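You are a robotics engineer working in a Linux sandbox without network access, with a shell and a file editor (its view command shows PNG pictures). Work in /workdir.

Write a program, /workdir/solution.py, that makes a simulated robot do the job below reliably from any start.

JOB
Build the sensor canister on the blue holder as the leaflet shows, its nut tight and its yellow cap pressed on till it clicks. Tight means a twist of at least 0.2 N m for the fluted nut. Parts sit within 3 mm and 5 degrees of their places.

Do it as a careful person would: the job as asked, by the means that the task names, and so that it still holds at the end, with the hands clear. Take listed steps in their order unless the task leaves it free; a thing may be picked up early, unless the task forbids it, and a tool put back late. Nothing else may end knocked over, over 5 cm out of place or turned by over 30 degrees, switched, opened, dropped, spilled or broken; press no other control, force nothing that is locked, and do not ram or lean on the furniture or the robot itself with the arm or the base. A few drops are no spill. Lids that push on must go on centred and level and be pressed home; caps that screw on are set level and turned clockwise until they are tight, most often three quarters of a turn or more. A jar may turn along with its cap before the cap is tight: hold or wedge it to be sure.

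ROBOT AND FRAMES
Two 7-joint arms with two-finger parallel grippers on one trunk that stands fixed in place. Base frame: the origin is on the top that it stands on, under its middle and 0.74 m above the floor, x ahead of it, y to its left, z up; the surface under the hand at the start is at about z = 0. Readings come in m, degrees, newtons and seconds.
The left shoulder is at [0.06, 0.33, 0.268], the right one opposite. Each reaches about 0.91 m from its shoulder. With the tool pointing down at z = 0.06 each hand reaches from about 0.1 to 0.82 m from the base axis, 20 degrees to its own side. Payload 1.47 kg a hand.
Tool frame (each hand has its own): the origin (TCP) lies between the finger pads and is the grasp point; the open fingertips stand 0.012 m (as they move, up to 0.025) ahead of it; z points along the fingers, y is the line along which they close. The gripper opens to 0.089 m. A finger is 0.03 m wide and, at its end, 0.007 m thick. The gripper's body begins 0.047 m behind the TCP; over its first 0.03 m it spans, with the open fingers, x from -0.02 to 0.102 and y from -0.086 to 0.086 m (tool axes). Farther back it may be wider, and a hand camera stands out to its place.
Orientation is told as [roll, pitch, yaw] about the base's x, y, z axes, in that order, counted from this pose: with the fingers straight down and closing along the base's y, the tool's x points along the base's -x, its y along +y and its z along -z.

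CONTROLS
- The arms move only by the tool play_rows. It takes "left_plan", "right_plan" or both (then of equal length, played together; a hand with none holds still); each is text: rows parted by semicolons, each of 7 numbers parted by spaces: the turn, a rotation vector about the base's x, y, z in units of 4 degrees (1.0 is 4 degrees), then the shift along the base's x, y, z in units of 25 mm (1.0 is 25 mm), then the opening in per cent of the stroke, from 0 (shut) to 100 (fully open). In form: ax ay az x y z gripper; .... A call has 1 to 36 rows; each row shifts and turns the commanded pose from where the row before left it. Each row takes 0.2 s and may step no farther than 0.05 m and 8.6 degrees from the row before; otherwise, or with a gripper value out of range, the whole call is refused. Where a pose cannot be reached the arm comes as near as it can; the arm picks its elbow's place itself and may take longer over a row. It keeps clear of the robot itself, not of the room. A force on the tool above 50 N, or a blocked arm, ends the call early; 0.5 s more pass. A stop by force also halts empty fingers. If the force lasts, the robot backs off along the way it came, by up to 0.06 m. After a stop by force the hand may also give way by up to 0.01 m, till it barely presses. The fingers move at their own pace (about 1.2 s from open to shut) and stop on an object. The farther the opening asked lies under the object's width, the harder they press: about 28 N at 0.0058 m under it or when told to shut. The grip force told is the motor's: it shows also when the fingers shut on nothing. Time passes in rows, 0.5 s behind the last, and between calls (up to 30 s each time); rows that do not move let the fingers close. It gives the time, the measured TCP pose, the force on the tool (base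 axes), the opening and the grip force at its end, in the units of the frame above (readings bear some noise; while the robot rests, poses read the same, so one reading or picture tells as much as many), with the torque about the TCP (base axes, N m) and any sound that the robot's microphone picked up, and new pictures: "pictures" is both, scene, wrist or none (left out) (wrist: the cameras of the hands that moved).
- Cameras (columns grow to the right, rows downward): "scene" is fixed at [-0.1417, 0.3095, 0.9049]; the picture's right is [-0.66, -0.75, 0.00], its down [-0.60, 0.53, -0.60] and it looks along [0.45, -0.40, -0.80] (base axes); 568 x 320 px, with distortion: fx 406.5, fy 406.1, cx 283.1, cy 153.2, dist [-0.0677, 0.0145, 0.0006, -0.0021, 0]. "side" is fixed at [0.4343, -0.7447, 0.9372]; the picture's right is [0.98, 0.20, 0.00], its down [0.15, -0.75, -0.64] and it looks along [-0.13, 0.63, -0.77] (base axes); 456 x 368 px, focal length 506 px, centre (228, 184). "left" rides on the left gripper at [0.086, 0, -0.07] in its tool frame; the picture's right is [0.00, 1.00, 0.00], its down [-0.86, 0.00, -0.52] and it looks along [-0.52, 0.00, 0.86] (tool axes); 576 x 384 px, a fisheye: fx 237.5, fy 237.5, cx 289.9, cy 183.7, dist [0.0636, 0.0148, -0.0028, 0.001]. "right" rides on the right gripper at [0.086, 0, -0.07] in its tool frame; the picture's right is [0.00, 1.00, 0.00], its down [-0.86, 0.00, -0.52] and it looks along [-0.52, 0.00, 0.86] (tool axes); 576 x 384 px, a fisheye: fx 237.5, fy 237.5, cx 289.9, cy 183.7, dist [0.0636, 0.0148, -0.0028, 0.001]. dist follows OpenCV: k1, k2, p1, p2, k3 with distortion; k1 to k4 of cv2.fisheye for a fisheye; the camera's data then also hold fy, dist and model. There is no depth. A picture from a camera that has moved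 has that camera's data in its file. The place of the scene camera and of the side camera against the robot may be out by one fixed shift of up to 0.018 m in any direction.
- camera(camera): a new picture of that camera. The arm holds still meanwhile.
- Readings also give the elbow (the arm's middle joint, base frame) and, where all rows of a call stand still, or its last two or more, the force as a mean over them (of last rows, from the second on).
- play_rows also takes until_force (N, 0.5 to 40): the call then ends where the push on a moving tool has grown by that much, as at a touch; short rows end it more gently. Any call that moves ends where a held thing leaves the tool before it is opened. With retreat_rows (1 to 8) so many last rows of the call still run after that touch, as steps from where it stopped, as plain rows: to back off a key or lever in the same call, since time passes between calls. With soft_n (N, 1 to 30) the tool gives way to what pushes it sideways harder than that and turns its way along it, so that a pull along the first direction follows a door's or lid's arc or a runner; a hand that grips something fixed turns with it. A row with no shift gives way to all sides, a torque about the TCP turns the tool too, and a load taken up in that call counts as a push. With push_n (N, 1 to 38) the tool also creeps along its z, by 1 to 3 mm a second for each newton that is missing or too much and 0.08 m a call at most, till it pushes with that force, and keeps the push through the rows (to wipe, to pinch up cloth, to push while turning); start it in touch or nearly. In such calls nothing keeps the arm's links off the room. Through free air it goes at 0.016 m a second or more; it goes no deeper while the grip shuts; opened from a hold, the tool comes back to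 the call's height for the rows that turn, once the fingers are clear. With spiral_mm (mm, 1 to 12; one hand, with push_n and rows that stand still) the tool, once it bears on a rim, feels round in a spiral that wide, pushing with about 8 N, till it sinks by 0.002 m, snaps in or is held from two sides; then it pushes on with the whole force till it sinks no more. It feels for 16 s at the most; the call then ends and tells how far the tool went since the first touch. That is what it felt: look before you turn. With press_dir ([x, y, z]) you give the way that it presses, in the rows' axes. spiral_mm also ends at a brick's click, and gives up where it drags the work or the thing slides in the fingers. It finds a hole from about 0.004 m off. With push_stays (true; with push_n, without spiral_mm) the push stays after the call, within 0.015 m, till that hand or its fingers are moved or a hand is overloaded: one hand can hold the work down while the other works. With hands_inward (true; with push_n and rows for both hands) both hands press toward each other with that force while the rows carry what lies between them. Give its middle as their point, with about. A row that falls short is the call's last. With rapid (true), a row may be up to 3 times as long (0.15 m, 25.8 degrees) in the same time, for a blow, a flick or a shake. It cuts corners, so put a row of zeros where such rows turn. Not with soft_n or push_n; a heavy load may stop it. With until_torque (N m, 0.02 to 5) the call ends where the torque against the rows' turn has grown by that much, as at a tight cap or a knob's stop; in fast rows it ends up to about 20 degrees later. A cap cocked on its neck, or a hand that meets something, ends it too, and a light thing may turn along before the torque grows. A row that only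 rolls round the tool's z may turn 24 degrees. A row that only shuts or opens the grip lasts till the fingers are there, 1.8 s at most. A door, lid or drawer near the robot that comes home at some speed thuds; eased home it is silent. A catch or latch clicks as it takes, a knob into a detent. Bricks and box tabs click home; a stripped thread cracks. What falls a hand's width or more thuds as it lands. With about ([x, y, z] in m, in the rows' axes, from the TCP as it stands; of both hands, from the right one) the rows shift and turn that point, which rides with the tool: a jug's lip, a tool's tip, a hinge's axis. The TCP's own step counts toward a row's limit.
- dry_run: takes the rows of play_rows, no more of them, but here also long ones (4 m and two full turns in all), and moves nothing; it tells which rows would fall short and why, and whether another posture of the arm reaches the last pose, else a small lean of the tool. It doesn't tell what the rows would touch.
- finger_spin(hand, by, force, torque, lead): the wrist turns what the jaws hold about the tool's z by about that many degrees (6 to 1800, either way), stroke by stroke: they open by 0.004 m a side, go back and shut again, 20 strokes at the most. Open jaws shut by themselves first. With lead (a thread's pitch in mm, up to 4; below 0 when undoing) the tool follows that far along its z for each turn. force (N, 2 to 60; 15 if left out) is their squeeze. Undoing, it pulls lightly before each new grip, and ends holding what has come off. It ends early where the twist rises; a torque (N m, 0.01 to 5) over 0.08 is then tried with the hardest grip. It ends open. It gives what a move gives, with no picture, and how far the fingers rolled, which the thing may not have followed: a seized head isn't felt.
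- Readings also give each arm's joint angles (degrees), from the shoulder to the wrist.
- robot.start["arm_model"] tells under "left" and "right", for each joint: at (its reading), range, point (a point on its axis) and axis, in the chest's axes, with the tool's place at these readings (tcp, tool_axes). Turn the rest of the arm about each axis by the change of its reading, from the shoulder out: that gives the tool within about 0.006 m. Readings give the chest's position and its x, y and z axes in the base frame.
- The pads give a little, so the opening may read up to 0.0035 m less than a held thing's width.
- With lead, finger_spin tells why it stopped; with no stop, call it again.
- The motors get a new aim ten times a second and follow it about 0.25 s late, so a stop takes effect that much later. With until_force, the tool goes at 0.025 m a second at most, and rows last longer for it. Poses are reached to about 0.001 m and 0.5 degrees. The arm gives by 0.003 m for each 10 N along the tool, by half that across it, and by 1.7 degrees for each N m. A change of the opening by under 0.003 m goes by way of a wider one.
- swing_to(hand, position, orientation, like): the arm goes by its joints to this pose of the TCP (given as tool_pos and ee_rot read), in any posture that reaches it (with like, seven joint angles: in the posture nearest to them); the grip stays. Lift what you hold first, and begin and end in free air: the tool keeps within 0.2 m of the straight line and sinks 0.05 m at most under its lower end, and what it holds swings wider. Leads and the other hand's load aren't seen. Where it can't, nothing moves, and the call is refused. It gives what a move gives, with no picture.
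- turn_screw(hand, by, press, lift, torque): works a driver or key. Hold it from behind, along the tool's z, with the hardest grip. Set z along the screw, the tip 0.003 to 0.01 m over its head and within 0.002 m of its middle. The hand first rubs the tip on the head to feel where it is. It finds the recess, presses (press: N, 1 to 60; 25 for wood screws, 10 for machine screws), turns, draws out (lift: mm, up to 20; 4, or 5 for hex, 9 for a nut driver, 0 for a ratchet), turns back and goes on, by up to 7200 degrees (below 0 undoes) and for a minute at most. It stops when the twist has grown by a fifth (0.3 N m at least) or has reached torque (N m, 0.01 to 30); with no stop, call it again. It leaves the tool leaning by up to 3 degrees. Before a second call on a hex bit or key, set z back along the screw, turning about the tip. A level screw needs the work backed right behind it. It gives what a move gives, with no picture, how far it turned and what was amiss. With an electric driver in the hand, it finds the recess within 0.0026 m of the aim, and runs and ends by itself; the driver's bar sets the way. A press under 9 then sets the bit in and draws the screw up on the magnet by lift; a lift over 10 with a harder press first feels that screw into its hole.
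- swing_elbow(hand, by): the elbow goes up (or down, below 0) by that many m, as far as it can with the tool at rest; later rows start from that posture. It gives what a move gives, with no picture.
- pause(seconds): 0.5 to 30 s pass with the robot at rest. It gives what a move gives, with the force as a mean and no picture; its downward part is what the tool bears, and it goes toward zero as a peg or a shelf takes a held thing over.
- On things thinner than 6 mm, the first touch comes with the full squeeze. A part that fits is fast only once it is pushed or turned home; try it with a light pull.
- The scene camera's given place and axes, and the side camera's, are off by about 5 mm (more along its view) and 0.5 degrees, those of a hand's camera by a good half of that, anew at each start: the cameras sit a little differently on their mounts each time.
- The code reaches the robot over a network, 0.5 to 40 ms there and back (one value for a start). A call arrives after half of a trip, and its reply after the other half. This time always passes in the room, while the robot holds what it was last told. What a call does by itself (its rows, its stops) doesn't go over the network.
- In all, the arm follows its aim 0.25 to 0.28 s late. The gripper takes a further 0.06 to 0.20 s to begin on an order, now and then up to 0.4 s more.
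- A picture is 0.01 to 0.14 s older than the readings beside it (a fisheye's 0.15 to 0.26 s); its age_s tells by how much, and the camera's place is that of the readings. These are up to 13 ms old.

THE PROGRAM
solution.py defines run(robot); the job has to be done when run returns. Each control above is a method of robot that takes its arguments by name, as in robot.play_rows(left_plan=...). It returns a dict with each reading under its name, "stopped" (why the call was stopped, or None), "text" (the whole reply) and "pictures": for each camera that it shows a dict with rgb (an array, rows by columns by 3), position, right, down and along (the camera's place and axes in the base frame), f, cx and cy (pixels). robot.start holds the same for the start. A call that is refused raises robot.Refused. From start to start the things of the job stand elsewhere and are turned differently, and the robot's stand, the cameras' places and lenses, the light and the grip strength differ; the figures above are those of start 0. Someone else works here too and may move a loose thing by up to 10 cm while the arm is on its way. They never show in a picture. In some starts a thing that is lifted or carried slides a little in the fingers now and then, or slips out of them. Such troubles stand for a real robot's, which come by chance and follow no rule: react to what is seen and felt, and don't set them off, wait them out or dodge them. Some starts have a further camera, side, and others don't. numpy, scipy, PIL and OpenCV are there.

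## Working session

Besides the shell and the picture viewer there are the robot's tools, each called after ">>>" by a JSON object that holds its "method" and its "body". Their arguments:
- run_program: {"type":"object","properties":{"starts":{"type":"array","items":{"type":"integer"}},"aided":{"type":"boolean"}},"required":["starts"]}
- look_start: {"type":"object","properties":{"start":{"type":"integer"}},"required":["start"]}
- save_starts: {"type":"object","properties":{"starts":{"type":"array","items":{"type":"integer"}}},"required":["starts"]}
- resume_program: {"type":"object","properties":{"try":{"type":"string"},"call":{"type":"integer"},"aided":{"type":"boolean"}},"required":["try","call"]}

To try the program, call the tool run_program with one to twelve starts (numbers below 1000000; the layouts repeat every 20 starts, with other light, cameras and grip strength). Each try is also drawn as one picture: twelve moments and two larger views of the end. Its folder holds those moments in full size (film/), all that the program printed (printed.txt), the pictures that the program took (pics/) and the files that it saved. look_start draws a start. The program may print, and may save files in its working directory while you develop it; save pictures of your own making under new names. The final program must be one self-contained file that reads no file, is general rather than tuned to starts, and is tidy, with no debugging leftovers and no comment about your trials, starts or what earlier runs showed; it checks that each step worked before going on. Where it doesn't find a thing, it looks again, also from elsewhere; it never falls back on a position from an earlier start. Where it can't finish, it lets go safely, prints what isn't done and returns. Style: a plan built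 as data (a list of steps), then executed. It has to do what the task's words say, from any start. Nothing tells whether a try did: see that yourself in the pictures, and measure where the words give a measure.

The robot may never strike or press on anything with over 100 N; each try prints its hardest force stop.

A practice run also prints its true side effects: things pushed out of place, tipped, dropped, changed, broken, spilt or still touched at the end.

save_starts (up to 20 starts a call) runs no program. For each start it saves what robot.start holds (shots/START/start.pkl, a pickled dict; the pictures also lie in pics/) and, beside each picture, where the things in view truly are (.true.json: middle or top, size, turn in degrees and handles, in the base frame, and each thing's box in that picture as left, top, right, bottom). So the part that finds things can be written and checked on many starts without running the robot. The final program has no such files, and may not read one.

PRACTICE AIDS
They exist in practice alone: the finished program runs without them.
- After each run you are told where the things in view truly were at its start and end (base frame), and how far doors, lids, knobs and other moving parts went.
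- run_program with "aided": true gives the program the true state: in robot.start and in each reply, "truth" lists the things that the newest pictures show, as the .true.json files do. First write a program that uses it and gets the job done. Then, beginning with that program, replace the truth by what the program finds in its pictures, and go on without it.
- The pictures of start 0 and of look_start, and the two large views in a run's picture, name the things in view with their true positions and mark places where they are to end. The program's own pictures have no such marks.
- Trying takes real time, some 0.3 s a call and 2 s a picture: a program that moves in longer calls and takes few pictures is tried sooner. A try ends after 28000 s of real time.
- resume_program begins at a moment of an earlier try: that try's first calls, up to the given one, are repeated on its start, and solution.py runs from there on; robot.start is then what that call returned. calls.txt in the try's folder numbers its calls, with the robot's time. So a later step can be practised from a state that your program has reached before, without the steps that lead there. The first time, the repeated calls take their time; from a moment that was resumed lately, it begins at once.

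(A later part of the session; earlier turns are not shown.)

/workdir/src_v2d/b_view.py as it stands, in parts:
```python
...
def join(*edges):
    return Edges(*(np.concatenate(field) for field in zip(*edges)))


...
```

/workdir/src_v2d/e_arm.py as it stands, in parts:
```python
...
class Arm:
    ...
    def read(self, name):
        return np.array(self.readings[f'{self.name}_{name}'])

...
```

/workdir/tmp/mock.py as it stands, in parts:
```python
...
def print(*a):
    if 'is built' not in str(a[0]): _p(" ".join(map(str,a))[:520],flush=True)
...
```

>>> {"method": "run_program", "body": {"starts": [2,5,8,10,12,13,15,18], "aided": true}}

```text
start 2: the program ran to its end; ended at 830 s after 406 calls; force stops 0; side effects: none; picture: runs/026_start2/film.png
truly, at the start (base frame, m): canister foot middle [0.209, -0.03, 0.079], turned -70.0 degrees; ballast disc middle [0.364, 0.076, 0.006], turned 13.0 degrees; ballast disc middle [0.291, 0.215, 0.006], turned -37.0 degrees; nylon spacer middle [0.183, 0.127, 0.005], turned -40.0 degrees; ring battery middle [0.532, 0.192, 0.007], turned -3.0 degrees; logger board middle [0.372, -0.073, 0.006], turned 118.0 degrees; force stave middle [0.342, -0.25, 0.054], turned -90.0 degrees; force stave middle [0.342, -0.305, 0.054], turned -90.0 degrees; force stave middle [0.342, -0.36, 0.054], turned -90.0 degrees; force stave middle [0.402, -0.25, 0.054], turned -90.0 degrees; force stave middle [0.402, -0.305, 0.054], turned -90.0 degrees; force stave middle [0.402, -0.36, 0.054], turned -90.0 degrees; canister lid middle [0.229, -0.415, 0.012], turned 28.0 degrees; fluted nut middle [0.209, -0.225, 0.008], turned 119.0 degrees; marker cap middle [0.427, -0.161, 0.008], turned -110.0 degrees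; leaflet middle [0.574, -0.095, 0.133], turned -89.0 degrees
truly, at the end (base frame, m): canister foot middle [0.307, -0.1, 0.085], turned -90.0 degrees; ballast disc middle [0.364, 0.076, 0.006], turned 13.0 degrees; ballast disc middle [0.291, 0.215, 0.006], turned -37.0 degrees; nylon spacer middle [0.183, 0.127, 0.005], turned -40.0 degrees; ring battery middle [0.532, 0.192, 0.007], turned -3.0 degrees; logger board middle [0.372, -0.073, 0.006], turned 118.0 degrees; force stave middle [0.32, -0.077, 0.068], turned 151.0 degrees; force stave middle [0.32, -0.122, 0.068], turned -150.0 degrees; force stave middle [0.333, -0.1, 0.068], turned 90.0 degrees; force stave middle [0.294, -0.078, 0.068], turned -150.0 degrees; force stave middle [0.294, -0.122, 0.068], turned -30.0 degrees; force stave middle [0.281, -0.1, 0.068], turned -90.0 degrees; canister lid middle [0.229, -0.415, 0.012], turned 28.0 degrees; fluted nut middle [0.209, -0.225, 0.008], turned 119.0 degrees; marker cap middle [0.427, -0.161, 0.008], turned -110.0 degrees; thread cap middle [0.257, -0.753, 0.112], turned -90.0 degrees
set stave 6, pads outward: the stave slipped out of the fingers
set stave 6, pads outward: the stave slipped out of the fingers
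set stave 6, pads outward: the stave slipped out of the fingers
set stave 6, pads outward: the stave lay where no hand could pinch it
set stave 6, pads outward: the stave lay where no hand could pinch it
set stave 6, pads outward: the stave slipped out of the fingers
set stave 6, pads outward: the stave slipped out of the fingers
sim 830 spirals ['tave', 'tave', 'tave']
The canister is built.

start 5: the program ran to its end; ended at 410 s after 202 calls; force stops 0; side effects: none; picture: runs/026_start5/film.png
truly, at the start (base frame, m): canister foot middle [0.11, -0.201, 0.079], turned 115.0 degrees; ballast disc middle [0.192, -0.015, 0.006], turned -54.0 degrees; ballast disc middle [0.285, -0.325, 0.006], turned 136.0 degrees; nylon spacer middle [0.247, 0.104, 0.005], turned -107.0 degrees; ring battery middle [0.484, -0.315, 0.007], turned 90.0 degrees; logger board middle [0.275, -0.042, 0.006], turned -5.0 degrees; force stave middle [0.56, -0.288, 0.054], turned -45.0 degrees; force stave middle [0.599, -0.327, 0.054], turned -45.0 degrees; force stave middle [0.638, -0.366, 0.054], turned -45.0 degrees; force stave middle [0.602, -0.246, 0.054], turned -45.0 degrees; force stave middle [0.641, -0.285, 0.054], turned -45.0 degrees; force stave middle [0.68, -0.324, 0.054], turned -45.0 degrees; canister lid middle [0.493, -0.585, 0.012], turned -96.0 degrees; fluted nut middle [0.405, -0.297, 0.008], turned -58.0 degrees; marker cap middle [0.506, -0.206, 0.008], turned -74.0 degrees; leaflet middle [0.626, -0.01, 0.133], turned -45.0 degrees
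truly, at the end (base frame, m): canister foot middle [0.429, -0.207, 0.085], turned 136.0 degrees; ballast disc middle [0.192, -0.015, 0.006], turned -54.0 degrees; ballast disc middle [0.285, -0.325, 0.006], turned 136.0 degrees; nylon spacer middle [0.247, 0.104, 0.005], turned -107.0 degrees; ring battery middle [0.484, -0.315, 0.007], turned 90.0 degrees; logger board middle [0.275, -0.042, 0.006], turned -5.0 degrees; force stave middle [0.437, -0.232, 0.068], turned 16.0 degrees; force stave middle [0.455, -0.213, 0.068], turned 76.0 degrees; force stave middle [0.422, -0.182, 0.068], turned -164.0 degrees; force stave middle [0.447, -0.188, 0.068], turned 136.0 degrees; force stave middle [0.411, -0.226, 0.068], turned -43.0 degrees; force stave middle [0.404, -0.201, 0.068], turned -104.0 degrees; canister lid middle [0.493, -0.585, 0.012], turned -96.0 degrees; fluted nut middle [0.405, -0.297, 0.008], turned -58.0 degrees; marker cap middle [0.506, -0.206, 0.008], turned -74.0 degrees; leaflet middle [0.626, -0.01, 0.133], turned -45.0 degrees
set stave 6, pads outward: the stave slipped out of the fingers
set stave 6, pads outward: the left arm was stopped on its way
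set stave 6, pads outward: the left arm was stopped on its way
set stave 6, pads outward: the left arm was stopped on its way
set stave 6, pads outward: the left arm was stopped on its way
sim 410 spirals ['tave', 'tave', 'tave']
The canister is built.

start 8: the program ran to its end; ended at 852 s after 422 calls; force stops 0; side effects: none; picture: runs/026_start8/film.png
truly, at the start (base frame, m): canister foot middle [0.205, -0.061, 0.079], turned 148.0 degrees; ballast disc middle [0.177, 0.161, 0.006], turned 113.0 degrees; ballast disc middle [0.432, -0.067, 0.006], turned 9.0 degrees; nylon spacer middle [0.441, 0.02, 0.005], turned 133.0 degrees; ring battery middle [0.325, 0.201, 0.007], turned 51.0 degrees; logger board middle [0.38, 0.066, 0.006], turned -149.0 degrees; force stave middle [0.392, -0.2, 0.054], turned -90.0 degrees; force stave middle [0.392, -0.255, 0.054], turned -90.0 degrees; force stave middle [0.392, -0.31, 0.054], turned -90.0 degrees; force stave middle [0.452, -0.2, 0.054], turned -90.0 degrees; force stave middle [0.452, -0.255, 0.054], turned -90.0 degrees; force stave middle [0.452, -0.31, 0.054], turned -90.0 degrees; canister lid middle [0.592, -0.306, 0.012], turned -29.0 degrees; fluted nut middle [0.309, 0.066, 0.008], turned 146.0 degrees; marker cap middle [0.213, -0.178, 0.008], turned -141.0 degrees; tennis ball middle [0.351, -0.496, 0.037], turned -97.0 degrees
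truly, at the end (base frame, m): canister foot middle [0.357, -0.05, 0.085], turned 150.0 degrees; ballast disc middle [0.177, 0.161, 0.006], turned 113.0 degrees; ballast disc middle [0.432, -0.067, 0.006], turned 9.0 degrees; nylon spacer middle [0.441, 0.02, 0.005], turned 133.0 degrees; ring battery middle [0.325, 0.201, 0.007], turned 51.0 degrees; logger board middle [0.38, 0.066, 0.006], turned -149.0 degrees; force stave middle [0.37, -0.028, 0.068], turned 150.0 degrees; force stave middle [0.37, -0.073, 0.068], turned 31.0 degrees; force stave middle [0.383, -0.05, 0.068], turned 90.0 degrees; force stave middle [0.344, -0.028, 0.068], turned -150.0 degrees; force stave middle [0.331, -0.05, 0.068], turned -90.0 degrees; force stave middle [0.344, -0.073, 0.068], turned -30.0 degrees; canister lid middle [0.592, -0.306, 0.012], turned -29.0 degrees; fluted nut middle [0.309, 0.066, 0.008], turned 146.0 degrees; marker cap middle [0.213, -0.178, 0.008], turned -141.0 degrees; leaflet middle [0.602, 0.008, 0.133], turned -85.0 degrees
set stave 6, pads outward: the stave slipped out of the fingers
set stave 6, pads outward: the stave slipped out of the fingers
set stave 6, pads outward: the stave slipped out of the fingers
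set stave 6, pads outward: the stave lay where no hand could pinch it
set stave 6, pads outward: the stave slipped out of the fingers
set stave 6, pads outward: the fingers missed the stave
set stave 6, pads outward: the stave slipped out of the fingers
sim 852 spirals ['tave', 'tave']
The canister is built.

start 10: the program ran to its end; ended at 851 s after 423 calls; force stops 0; side effects: none; picture: runs/026_start10/film.png
truly, at the start (base frame, m): canister foot middle [0.318, 0.115, 0.079], turned -134.0 degrees; ballast disc middle [0.201, 0.026, 0.006], turned -5.0 degrees; ballast disc middle [0.313, 0.231, 0.006], turned -135.0 degrees; nylon spacer middle [0.15, -0.165, 0.005], turned 153.0 degrees; ring battery middle [0.401, 0.273, 0.007], turned 122.0 degrees; logger board middle [0.267, 0.299, 0.006], turned 47.0 degrees; force stave middle [0.342, -0.2, 0.054], turned -90.0 degrees; force stave middle [0.342, -0.255, 0.054], turned -90.0 degrees; force stave middle [0.342, -0.31, 0.054], turned -90.0 degrees; force stave middle [0.402, -0.2, 0.054], turned -90.0 degrees; force stave middle [0.402, -0.255, 0.054], turned -90.0 degrees; force stave middle [0.402, -0.31, 0.054], turned -90.0 degrees; canister lid middle [0.152, 0.118, 0.012], turned -127.0 degrees; fluted nut middle [0.407, -0.048, 0.008], turned -96.0 degrees; marker cap middle [0.248, -0.302, 0.008], turned -76.0 degrees; leaflet middle [0.578, -0.06, 0.133], turned -90.0 degrees
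truly, at the end (base frame, m): canister foot middle [0.307, -0.05, 0.085], turned -152.0 degrees; ballast disc middle [0.201, 0.026, 0.006], turned -5.0 degrees; ballast disc middle [0.313, 0.231, 0.006], turned -135.0 degrees; nylon spacer middle [0.15, -0.165, 0.005], turned 153.0 degrees; ring battery middle [0.401, 0.273, 0.007], turned 122.0 degrees; logger board middle [0.267, 0.299, 0.006], turned 47.0 degrees; force stave middle [0.319, -0.073, 0.068], turned 28.0 degrees; force stave middle [0.293, -0.072, 0.068], turned -32.0 degrees; force stave middle [0.333, -0.051, 0.068], turned -92.0 degrees; force stave middle [0.281, -0.049, 0.068], turned -92.0 degrees; force stave middle [0.295, -0.027, 0.068], turned -152.0 degrees; force stave middle [0.321, -0.028, 0.068], turned 148.0 degrees; canister lid middle [0.152, 0.118, 0.012], turned -127.0 degrees; fluted nut middle [0.407, -0.048, 0.008], turned -96.0 degrees; marker cap middle [0.248, -0.302, 0.008], turned -76.0 degrees; leaflet middle [0.578, -0.06, 0.133], turned -90.0 degrees
set stave 6, pads outward: the stave slipped out of the fingers
set stave 6, pads outward: the stave lay where no hand could pinch it
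set stave 6, pads outward: the stave slipped out of the fingers
set stave 6, pads outward: the stave lay where no hand could pinch it
set stave 6, pads outward: the stave lay where no hand could pinch it
set stave 6, pads outward: the stave slipped out of the fingers
set stave 6, pads outward: the stave slipped out of the fingers
set stave 6, pads outward: the stave slipped out of the fingers
sim 852 spirals ['tave', 'tave']
The canister is built.

start 12: the program ran to its end; ended at 483 s after 241 calls; force stops 0; side effects: none; picture: runs/026_start12/film.png
truly, at the start (base frame, m): canister foot middle [0.363, -0.12, 0.079], turned 89.0 degrees; ballast disc middle [0.439, -0.337, 0.006], turned 102.0 degrees; ballast disc middle [0.207, -0.089, 0.006], turned -3.0 degrees; nylon spacer middle [0.271, 0.046, 0.005], turned 43.0 degrees; ring battery middle [0.518, -0.136, 0.007], turned 93.0 degrees; logger board middle [0.302, -0.265, 0.006], turned -144.0 degrees; force stave middle [0.56, -0.288, 0.054], turned -45.0 degrees; force stave middle [0.599, -0.327, 0.054], turned -45.0 degrees; force stave middle [0.638, -0.366, 0.054], turned -45.0 degrees; force stave middle [0.602, -0.246, 0.054], turned -45.0 degrees; force stave middle [0.641, -0.285, 0.054], turned -45.0 degrees; force stave middle [0.68, -0.324, 0.054], turned -45.0 degrees; canister lid middle [0.536, -0.487, 0.012], turned -93.0 degrees; fluted nut middle [0.521, -0.354, 0.008], turned 20.0 degrees; marker cap middle [0.409, -0.397, 0.008], turned -15.0 degrees; leaflet middle [0.596, 0.005, 0.133], turned -43.0 degrees
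truly, at the end (base frame, m): canister foot middle [0.429, -0.207, 0.085], turned 135.0 degrees; ballast disc middle [0.439, -0.337, 0.006], turned 102.0 degrees; ballast disc middle [0.207, -0.089, 0.006], turned -3.0 degrees; nylon spacer middle [0.271, 0.046, 0.005], turned 43.0 degrees; ring battery middle [0.518, -0.136, 0.007], turned 93.0 degrees; logger board middle [0.302, -0.265, 0.006], turned -144.0 degrees; force stave middle [0.435, -0.232, 0.068], turned -165.0 degrees; force stave middle [0.454, -0.214, 0.068], turned 75.0 degrees; force stave middle [0.422, -0.182, 0.068], turned -165.0 degrees; force stave middle [0.447, -0.188, 0.068], turned 135.0 degrees; force stave middle [0.404, -0.2, 0.068], turned -105.0 degrees; force stave middle [0.411, -0.225, 0.068], turned -45.0 degrees; canister lid middle [0.536, -0.487, 0.012], turned -93.0 degrees; fluted nut middle [0.521, -0.354, 0.008], turned 20.0 degrees; marker cap middle [0.409, -0.397, 0.008], turned -15.0 degrees; leaflet middle [0.596, 0.005, 0.133], turned -43.0 degrees
set stave 6, pads outward: the stave slipped out of the fingers
set stave 6, pads outward: the left arm was stopped on its way
set stave 6, pads outward: the stave slipped out of the fingers
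sim 483 spirals ['tave', 'tave']
The canister is built.

start 13: the program ran to its end; ended at 840 s after 408 calls; force stops 0; side effects: none; picture: runs/026_start13/film.png
truly, at the start (base frame, m): canister foot middle [0.253, 0.077, 0.079], turned -41.0 degrees; ballast disc middle [0.409, 0.162, 0.006], turned 143.0 degrees; ballast disc middle [0.207, 0.231, 0.006], turned 155.0 degrees; nylon spacer middle [0.407, -0.268, 0.005], turned 24.0 degrees; ring battery middle [0.176, -0.055, 0.007], turned -145.0 degrees; logger board middle [0.388, -0.126, 0.006], turned 150.0 degrees; force stave middle [0.292, -0.25, 0.054], turned -90.0 degrees; force stave middle [0.292, -0.305, 0.054], turned -90.0 degrees; force stave middle [0.292, -0.36, 0.054], turned -90.0 degrees; force stave middle [0.352, -0.25, 0.054], turned -90.0 degrees; force stave middle [0.352, -0.305, 0.054], turned -90.0 degrees; force stave middle [0.352, -0.36, 0.054], turned -90.0 degrees; canister lid middle [0.152, -0.149, 0.012], turned -102.0 degrees; fluted nut middle [0.217, -0.322, 0.008], turned 132.0 degrees; marker cap middle [0.195, -0.388, 0.008], turned 159.0 degrees; tennis ball middle [0.287, -0.557, 0.037], turned -113.0 degrees
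truly, at the end (base frame, m): canister foot middle [0.257, -0.1, 0.085], turned -90.0 degrees; ballast disc middle [0.409, 0.162, 0.006], turned 143.0 degrees; ballast disc middle [0.207, 0.231, 0.006], turned 155.0 degrees; nylon spacer middle [0.405, -0.267, 0.005], turned 23.0 degrees; ring battery middle [0.176, -0.055, 0.007], turned -145.0 degrees; logger board middle [0.388, -0.126, 0.006], turned 150.0 degrees; force stave middle [0.27, -0.123, 0.068], turned -150.0 degrees; force stave middle [0.283, -0.1, 0.068], turned 91.0 degrees; force stave middle [0.244, -0.123, 0.068], turned -29.0 degrees; force stave middle [0.244, -0.078, 0.068], turned -150.0 degrees; force stave middle [0.27, -0.077, 0.068], turned 150.0 degrees; force stave middle [0.231, -0.1, 0.068], turned -90.0 degrees; canister lid middle [0.152, -0.149, 0.012], turned -102.0 degrees; fluted nut middle [0.217, -0.322, 0.008], turned 132.0 degrees; marker cap middle [0.195, -0.388, 0.008], turned 159.0 degrees; tennis ball middle [0.287, -0.557, 0.037], turned -113.0 degrees
set stave 4, pads outward: the left arm was stopped on its way
set stave 6, pads outward: the stave slipped out of the fingers
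set stave 6, pads outward: the stave slipped out of the fingers
set stave 6, pads outward: the stave slipped out of the fingers
set stave 6, pads outward: the stave slipped out of the fingers
set stave 6, pads outward: the stave slipped out of the fingers
set stave 6, pads outward: the stave slipped out of the fingers
sim 840 spirals ['tave', 'tave']
The canister is built.

start 15: the program ran to its end; ended at 1122 s after 670 calls; force stops 0; side effects: none; picture: runs/026_start15/film.png
truly, at the start (base frame, m): canister foot middle [0.167, -0.062, 0.079], turned 116.0 degrees; ballast disc middle [0.183, 0.192, 0.006], turned -2.0 degrees; ballast disc middle [0.42, 0.005, 0.006], turned 166.0 degrees; nylon spacer middle [0.286, 0.05, 0.005], turned 162.0 degrees; ring battery middle [0.442, -0.104, 0.007], turned 73.0 degrees; logger board middle [0.327, -0.2, 0.006], turned -73.0 degrees; force stave middle [0.392, -0.25, 0.054], turned -90.0 degrees; force stave middle [0.392, -0.305, 0.054], turned -90.0 degrees; force stave middle [0.392, -0.36, 0.054], turned -90.0 degrees; force stave middle [0.452, -0.25, 0.054], turned -90.0 degrees; force stave middle [0.452, -0.305, 0.054], turned -90.0 degrees; force stave middle [0.452, -0.36, 0.054], turned -90.0 degrees; canister lid middle [0.183, -0.183, 0.012], turned 107.0 degrees; fluted nut middle [0.26, -0.314, 0.008], turned -175.0 degrees; marker cap middle [0.518, -0.394, 0.008], turned 47.0 degrees; tennis ball middle [0.342, -0.563, 0.037], turned -83.0 degrees
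truly, at the end (base frame, m): canister foot middle [0.357, -0.1, 0.085], turned 89.0 degrees; ballast disc middle [0.183, 0.192, 0.006], turned -2.0 degrees; ballast disc middle [0.42, 0.005, 0.006], turned 166.0 degrees; nylon spacer middle [0.286, 0.05, 0.005], turned 162.0 degrees; ring battery middle [0.442, -0.104, 0.007], turned 73.0 degrees; logger board middle [0.327, -0.2, 0.006], turned -73.0 degrees; force stave middle [0.37, -0.078, 0.068], turned 149.0 degrees; force stave middle [0.511, -0.378, 0.012], turned -107.0 degrees; force stave middle [0.369, -0.123, 0.068], turned 29.0 degrees; force stave middle [0.344, -0.077, 0.068], turned -151.0 degrees; force stave middle [0.343, -0.122, 0.068], turned -31.0 degrees; force stave middle [0.331, -0.1, 0.068], turned -91.0 degrees; canister lid middle [0.183, -0.183, 0.012], turned 107.0 degrees; fluted nut middle [0.26, -0.314, 0.008], turned -175.0 degrees; marker cap middle [0.515, -0.409, 0.008], turned 48.0 degrees
set stave 6, pads outward: the stave slipped out of the fingers
set stave 6, pads outward: the stave lay where no hand could pinch it
set stave 6, pads outward: the stave slipped out of the fingers
set stave 6, pads outward: the stave is not to be found
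set stave 6, pads outward: the stave is not to be found
set stave 6, pads outward: the stave is not to be found
set stave 6, pads outward: the stave is not to be found
set stave 6, pads outward: the stave is not to be found
set stave 6, pads outward: the stave is not to be found
set stave 6, pads outward: the stave is not to be found
set stave 6, pads outward: the stave is not to be found
set stave 6, pads outward: the stave is not to be found
set stave 6, pads outward: the stave is not to be found
set stave 6, pads outward: the stave is not to be found
set stave 6, pads outward: the stave is not to be found
set stave 6, pads outward: the stave is not to be found
sim 1118 spirals ['tave', 'tave']
Not done: set stave 6, pads outward; stand clear

start 18: the program ran to its end; ended at 1131 s after 533 calls; force stops 0; side effects: none; picture: runs/026_start18/film.png
truly, at the start (base frame, m): canister foot middle [0.149, 0.114, 0.079], turned -35.0 degrees; ballast disc middle [0.303, 0.003, 0.006], turned 122.0 degrees; ballast disc middle [0.07, -0.215, 0.006], turned -86.0 degrees; nylon spacer middle [0.279, 0.076, 0.005], turned 132.0 degrees; ring battery middle [0.241, -0.204, 0.007], turned -89.0 degrees; logger board middle [0.191, -0.099, 0.006], turned 30.0 degrees; force stave middle [0.489, -0.218, 0.054], turned -45.0 degrees; force stave middle [0.528, -0.257, 0.054], turned -45.0 degrees; force stave middle [0.567, -0.295, 0.054], turned -45.0 degrees; force stave middle [0.532, -0.175, 0.054], turned -45.0 degrees; force stave middle [0.571, -0.214, 0.054], turned -45.0 degrees; force stave middle [0.61, -0.253, 0.054], turned -45.0 degrees; canister lid middle [0.375, -0.464, 0.012], turned -87.0 degrees; fluted nut middle [0.318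, -0.238, 0.008], turned -73.0 degrees; marker cap middle [0.276, -0.153, 0.008], turned 23.0 degrees; leaflet middle [0.56, -0.002, 0.133], turned -47.0 degrees
truly, at the end (base frame, m): canister foot middle [0.358, -0.136, 0.085], turned -46.0 degrees; ballast disc middle [0.303, 0.003, 0.006], turned 122.0 degrees; ballast disc middle [0.07, -0.215, 0.006], turned -86.0 degrees; nylon spacer middle [0.279, 0.076, 0.005], turned 132.0 degrees; ring battery middle [0.241, -0.204, 0.007], turned -89.0 degrees; logger board middle [0.191, -0.099, 0.006], turned 30.0 degrees; force stave middle [0.592, -0.194, 0.004], turned 44.0 degrees; force stave middle [0.383, -0.144, 0.068], turned 74.0 degrees; force stave middle [0.352, -0.111, 0.068], turned -166.0 degrees; force stave middle [0.365, -0.162, 0.068], turned 14.0 degrees; force stave middle [0.333, -0.129, 0.068], turned -106.0 degrees; force stave middle [0.34, -0.154, 0.068], turned -46.0 degrees; canister lid middle [0.375, -0.464, 0.012], turned -87.0 degrees; fluted nut middle [0.318, -0.238, 0.008], turned -73.0 degrees; marker cap middle [0.276, -0.153, 0.008], turned 23.0 degrees; leaflet middle [0.56, -0.002, 0.133], turned -47.0 degrees
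set stave 6, pads outward: the stave slipped out of the fingers
set stave 6, pads outward: the stave slipped out of the fingers
set stave 6, pads outward: the stave lay where no hand could pinch it
set stave 6, pads outward: the stave is no longer where it was
set stave 6, pads outward: the stave is no longer where it was
set stave 6, pads outward: the stave slipped out of the fingers
set stave 6, pads outward: the stave slipped out of the fingers
set stave 6, pads outward: no hand can get at the stave
set stave 6, pads outward: no hand can get at the stave
set stave 6, pads outward: no hand can get at the stave
set stave 6, pads outward: no hand can get at the stave
set stave 6, pads outward: no hand can get at the stave
set stave 6, pads outward: no hand can get at the stave
set stave 6, pads outward: no hand can get at the stave
set stave 6, pads outward: no hand can get at the stave
set stave 6, pads outward: no hand can get at the stave
sim 1124 spirals ['tave', 'tave', 'tave', 'tave']
Not done: set stave 6, pads outward; stand clear
```

```bash
cd /workdir; cp -r src src_v2d
for s in 5 12 13; do echo "--- $s"; grep -B2 "stopped on its way" runs/026_start$s/log.txt | grep -v "^--" | cut -c1-400 | head -6; done
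```

```text
--- 5
#173 t359.8 w556 r _fs/approach/make_way/swing p 194.3 -563.9 299.8 err -0.7 0.0 -0.2 | 0.1 -0.3 0.0 F -0.1 0.4 0.4 Tz -0.02 gap 31.1 J -58 -42 -1 140 -1 81 1
#174 t361.5 w559 l _fs/approach/swing p 335.1 176.1 442.9 err -96.8 408.8 112.9 | -52.7 59.4 101.4 F -0.2 0.5 -0.4 Tz 0.01 gap 6.4 J -0 -30 -3 120 42 101 -55 the left wrist leant on something, up to 172 N hardest press of base, trunk or arm so far: 49 N stops so far: 1 stopped (left hand): the arm was blocked; the commanded pose is now the measured one
!! Trouble('the left arm was stopped on its way')
--- 12
#171 t350.4 w555 r _fs/approach/make_way/swing p 194.4 -563.9 299.7 err -0.8 0.1 -0.3 | 0.2 -0.1 -0.1 F 0.0 -0.5 -0.1 Tz 0.00 gap 31.2 J -58 -42 -1 140 -1 82 1
#172 t352.0 w559 l _fs/approach/swing p 334.4 176.5 447.9 err -97.1 409.4 117.9 | -51.9 60.8 108.9 F 0.7 -0.1 -0.1 Tz 0.02 gap 6.8 J 0 -31 -3 119 42 101 -48 the left wrist leant on something, up to 155 N stops so far: 1 stopped (left hand): the arm was blocked; the commanded pose is now the measured one
!! Trouble('the left arm was stopped on its way')
--- 13
#97 t224.7 w351 l approach/swing p 292.0 -245.7 221.9 err 53.3 -122.1 -20.9 | 0.1 0.1 -60.8 F -0.4 0.1 -0.5 Tz 0.00 gap 6.9 J 66 13 -1 112 25 30 137
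#98 t231.3 w361 l approach/swing p 241.2 -159.0 233.9 err 2.2 -19.2 -3.4 | -15.7 17.6 42.2 F -0.5 0.6 0.0 Tz 0.02 gap 6.9 J 60 -3 12 127 -15 37 -37 left hand out of reach, approached as far as the arm can: row 30 (row 30: the arm would meet the other arm; short by 0.002 m and 5.0 degrees)
!! Trouble('the left arm was stopped on its way')
```

```bash
cd /workdir && python - <<'E'
import re,glob
for f in sorted(glob.glob('runs/026_start*/log.txt')):
    L=open(f).read().split('\n'); out=[]; last=None
    for l in L:
        if 'FOUND' in l and prev.strip().startswith('STRAYS'): last=l
        prev=l
        if 'DRAG' in l: out.append('D'+l.split('from')[1].replace('.0','')); drag=1
        if 'PALMS' in l: out.append('P'+l.split()[-1])
        if l.strip().startswith('STRAYS') and 'reach 65' in l: pass
        if 'GRASP stave' in l and not l.endswith('lean 0'): out.append('G'+' '.join(l.split()[4:5]+l.split()[8:]))
        if 'bear_down' in l and 'drag' in l: out.append('['+l.split('err')[1].split('Tz')[0].split('|')[0]+l.split(' F ')[1].split('Tz')[0]+']')
        if 'stave fit' in l and out and out[-1][0]=='P': out.append('fit'+l.split('fit')[1]+'\n     ')
    print(f[5:16],' | '.join(out))
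E
```

```text
026_start10 D 455.3 -216.1 3.5 to 450 -186.5 3.5 | [ 0.2 -0.2 0.0 0.1 0.0 2.2 ] | G0 453.2 -190.2 3.1 lean 89 | P229 | fit 0.43 0.00 0.00
      | D 460.2 -210.1 3.9 to 445.2 -184.2 3.9 | [ -0.4 -0.9 -0.2 0.5 -1.2 3.5 ] | D 457.1 -199.6 3.6 to 446.9 -171.4 3.6 | [ -0.8 0.3 0.0 -0.4 0.9 3.5 ] | G0 455.0 -186.1 3.2 lean 89 | P237 | fit -1.32 -0.00 0.01
      | G-8 451.4 -282.9 4.0 lean 90 | P244 | fit 0.17 -0.00 0.00
      | G-30 347.7 -310.0 53.9 lean 8 | G0 431.9 -207.3 16.8 lean 74 | P254 | fit -0.45 -0.00 0.00
     
026_start12 G8 587.1 -335.2 20.0 lean 90 | P216 | fit -0.53 0.00 0.00
      | G0 650.5 -326.6 19.7 lean 90 | P231 | fit -0.01 -0.00 0.00
     
026_start13 G0 296.2 -253.7 19.8 lean 90 | P231 | fit -0.58 0.00 0.01
      | G0 321.2 -348.1 19.6 lean 89 | P239 | G0 342.7 -340.0 19.8 lean 90 | P230 | fit -0.56 -0.00 0.01
      | G0 378.7 -288.5 17.4 lean 74 | P255 | fit -0.81 -0.00 0.01
      | G0 308.0 -278.9 20.4 lean 89 | P231 | fit -1.27 0.00 0.02
      | G0 386.3 -153.8 7.0 lean 89 | P236 | fit -0.67 0.00 0.01
     
026_start15 D 310.6 -284.6 3.4 to 336.6 -269.6 3.4 | [ 0.9 -0.2 -1.0 -0.1 0.1 -0.5 ] | G0 311.9 -282.9 3.9 lean 90 | P230 | fit 0.32 0.00 0.00
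     
026_start18 G0 554.4 -350.7 13.5 lean 89 | P253 | fit 0.90 0.00 0.00
      | D 472.4 -95 3.9 to 453.1 -72 3.9 | [ 0.2 0.0 0.1 1.5 -2.4 4.1 ] | G0 451.7 -63.7 3.4 lean 90 | G-8 450.6 -61.9 3.0 lean 89 | G0 462.9 -82.2 4.3 lean 90 | P237 | fit -0.79 -0.00 0.01
      | G0 449.0 -273.8 3.8 lean 89 | P229 | fit 0.31 0.00 0.00
     
026_start2/ G0 437.3 -338.9 15.4 lean 76 | P253 | G8 422.3 -93.8 10.8 lean 90 | P182 | fit -0.42 -0.00 0.00
      | D 457.2 -265.2 3.9 to 452 -235.6 3.9 | [ 0.6 -1.1 0.2 0.7 -2.7 2.6 ] | D 458.6 -257 3.3 to 448.3 -228.9 3.3 | [ -0.7 -0.4 -0.2 -0.9 -1.3 4.8 ] | G-16 456.3 -248.7 3.8 lean 91 | P266 | fit -1.05 -0.00 0.01
      | G0 385.7 -461.1 2.8 lean 90 | P229 | fit -1.00 -0.00 0.01
      | G-16 206.3 -329.0 3.4 lean 89 | P261 | fit -0.47 0.00 0.01
     
026_start5/ G0 472.3 -271.7 18.4 lean 89 | P233 | fit -0.85 0.00 0.01
     
026_start8/ G0 409.0 -263.1 19.6 lean 90 | P231 | fit -1.02 0.00 0.01
      | G0 429.5 -238.8 20.2 lean 90 | P230 | fit -1.39 -0.00 0.02
      | D 283.1 -265.5 3.7 to 313.1 -265.5 3.7 | [ 0.1 -0.4 0.0 0.0 -0.2 3.0 ] | G0 313.6 -266.6 3.8 lean 90 | P230 | fit 0.43 0.00 0.00
      | G16 400.2 -134.8 3.4 lean 89 | G-16 396.6 -124.5 3.1 lean 91 | P246 | fit -0.30 0.00 0.00
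      | G0 450.1 -240.6 19.0 lean 90 | P231 | fit 0.88 0.00 0.00
     
```

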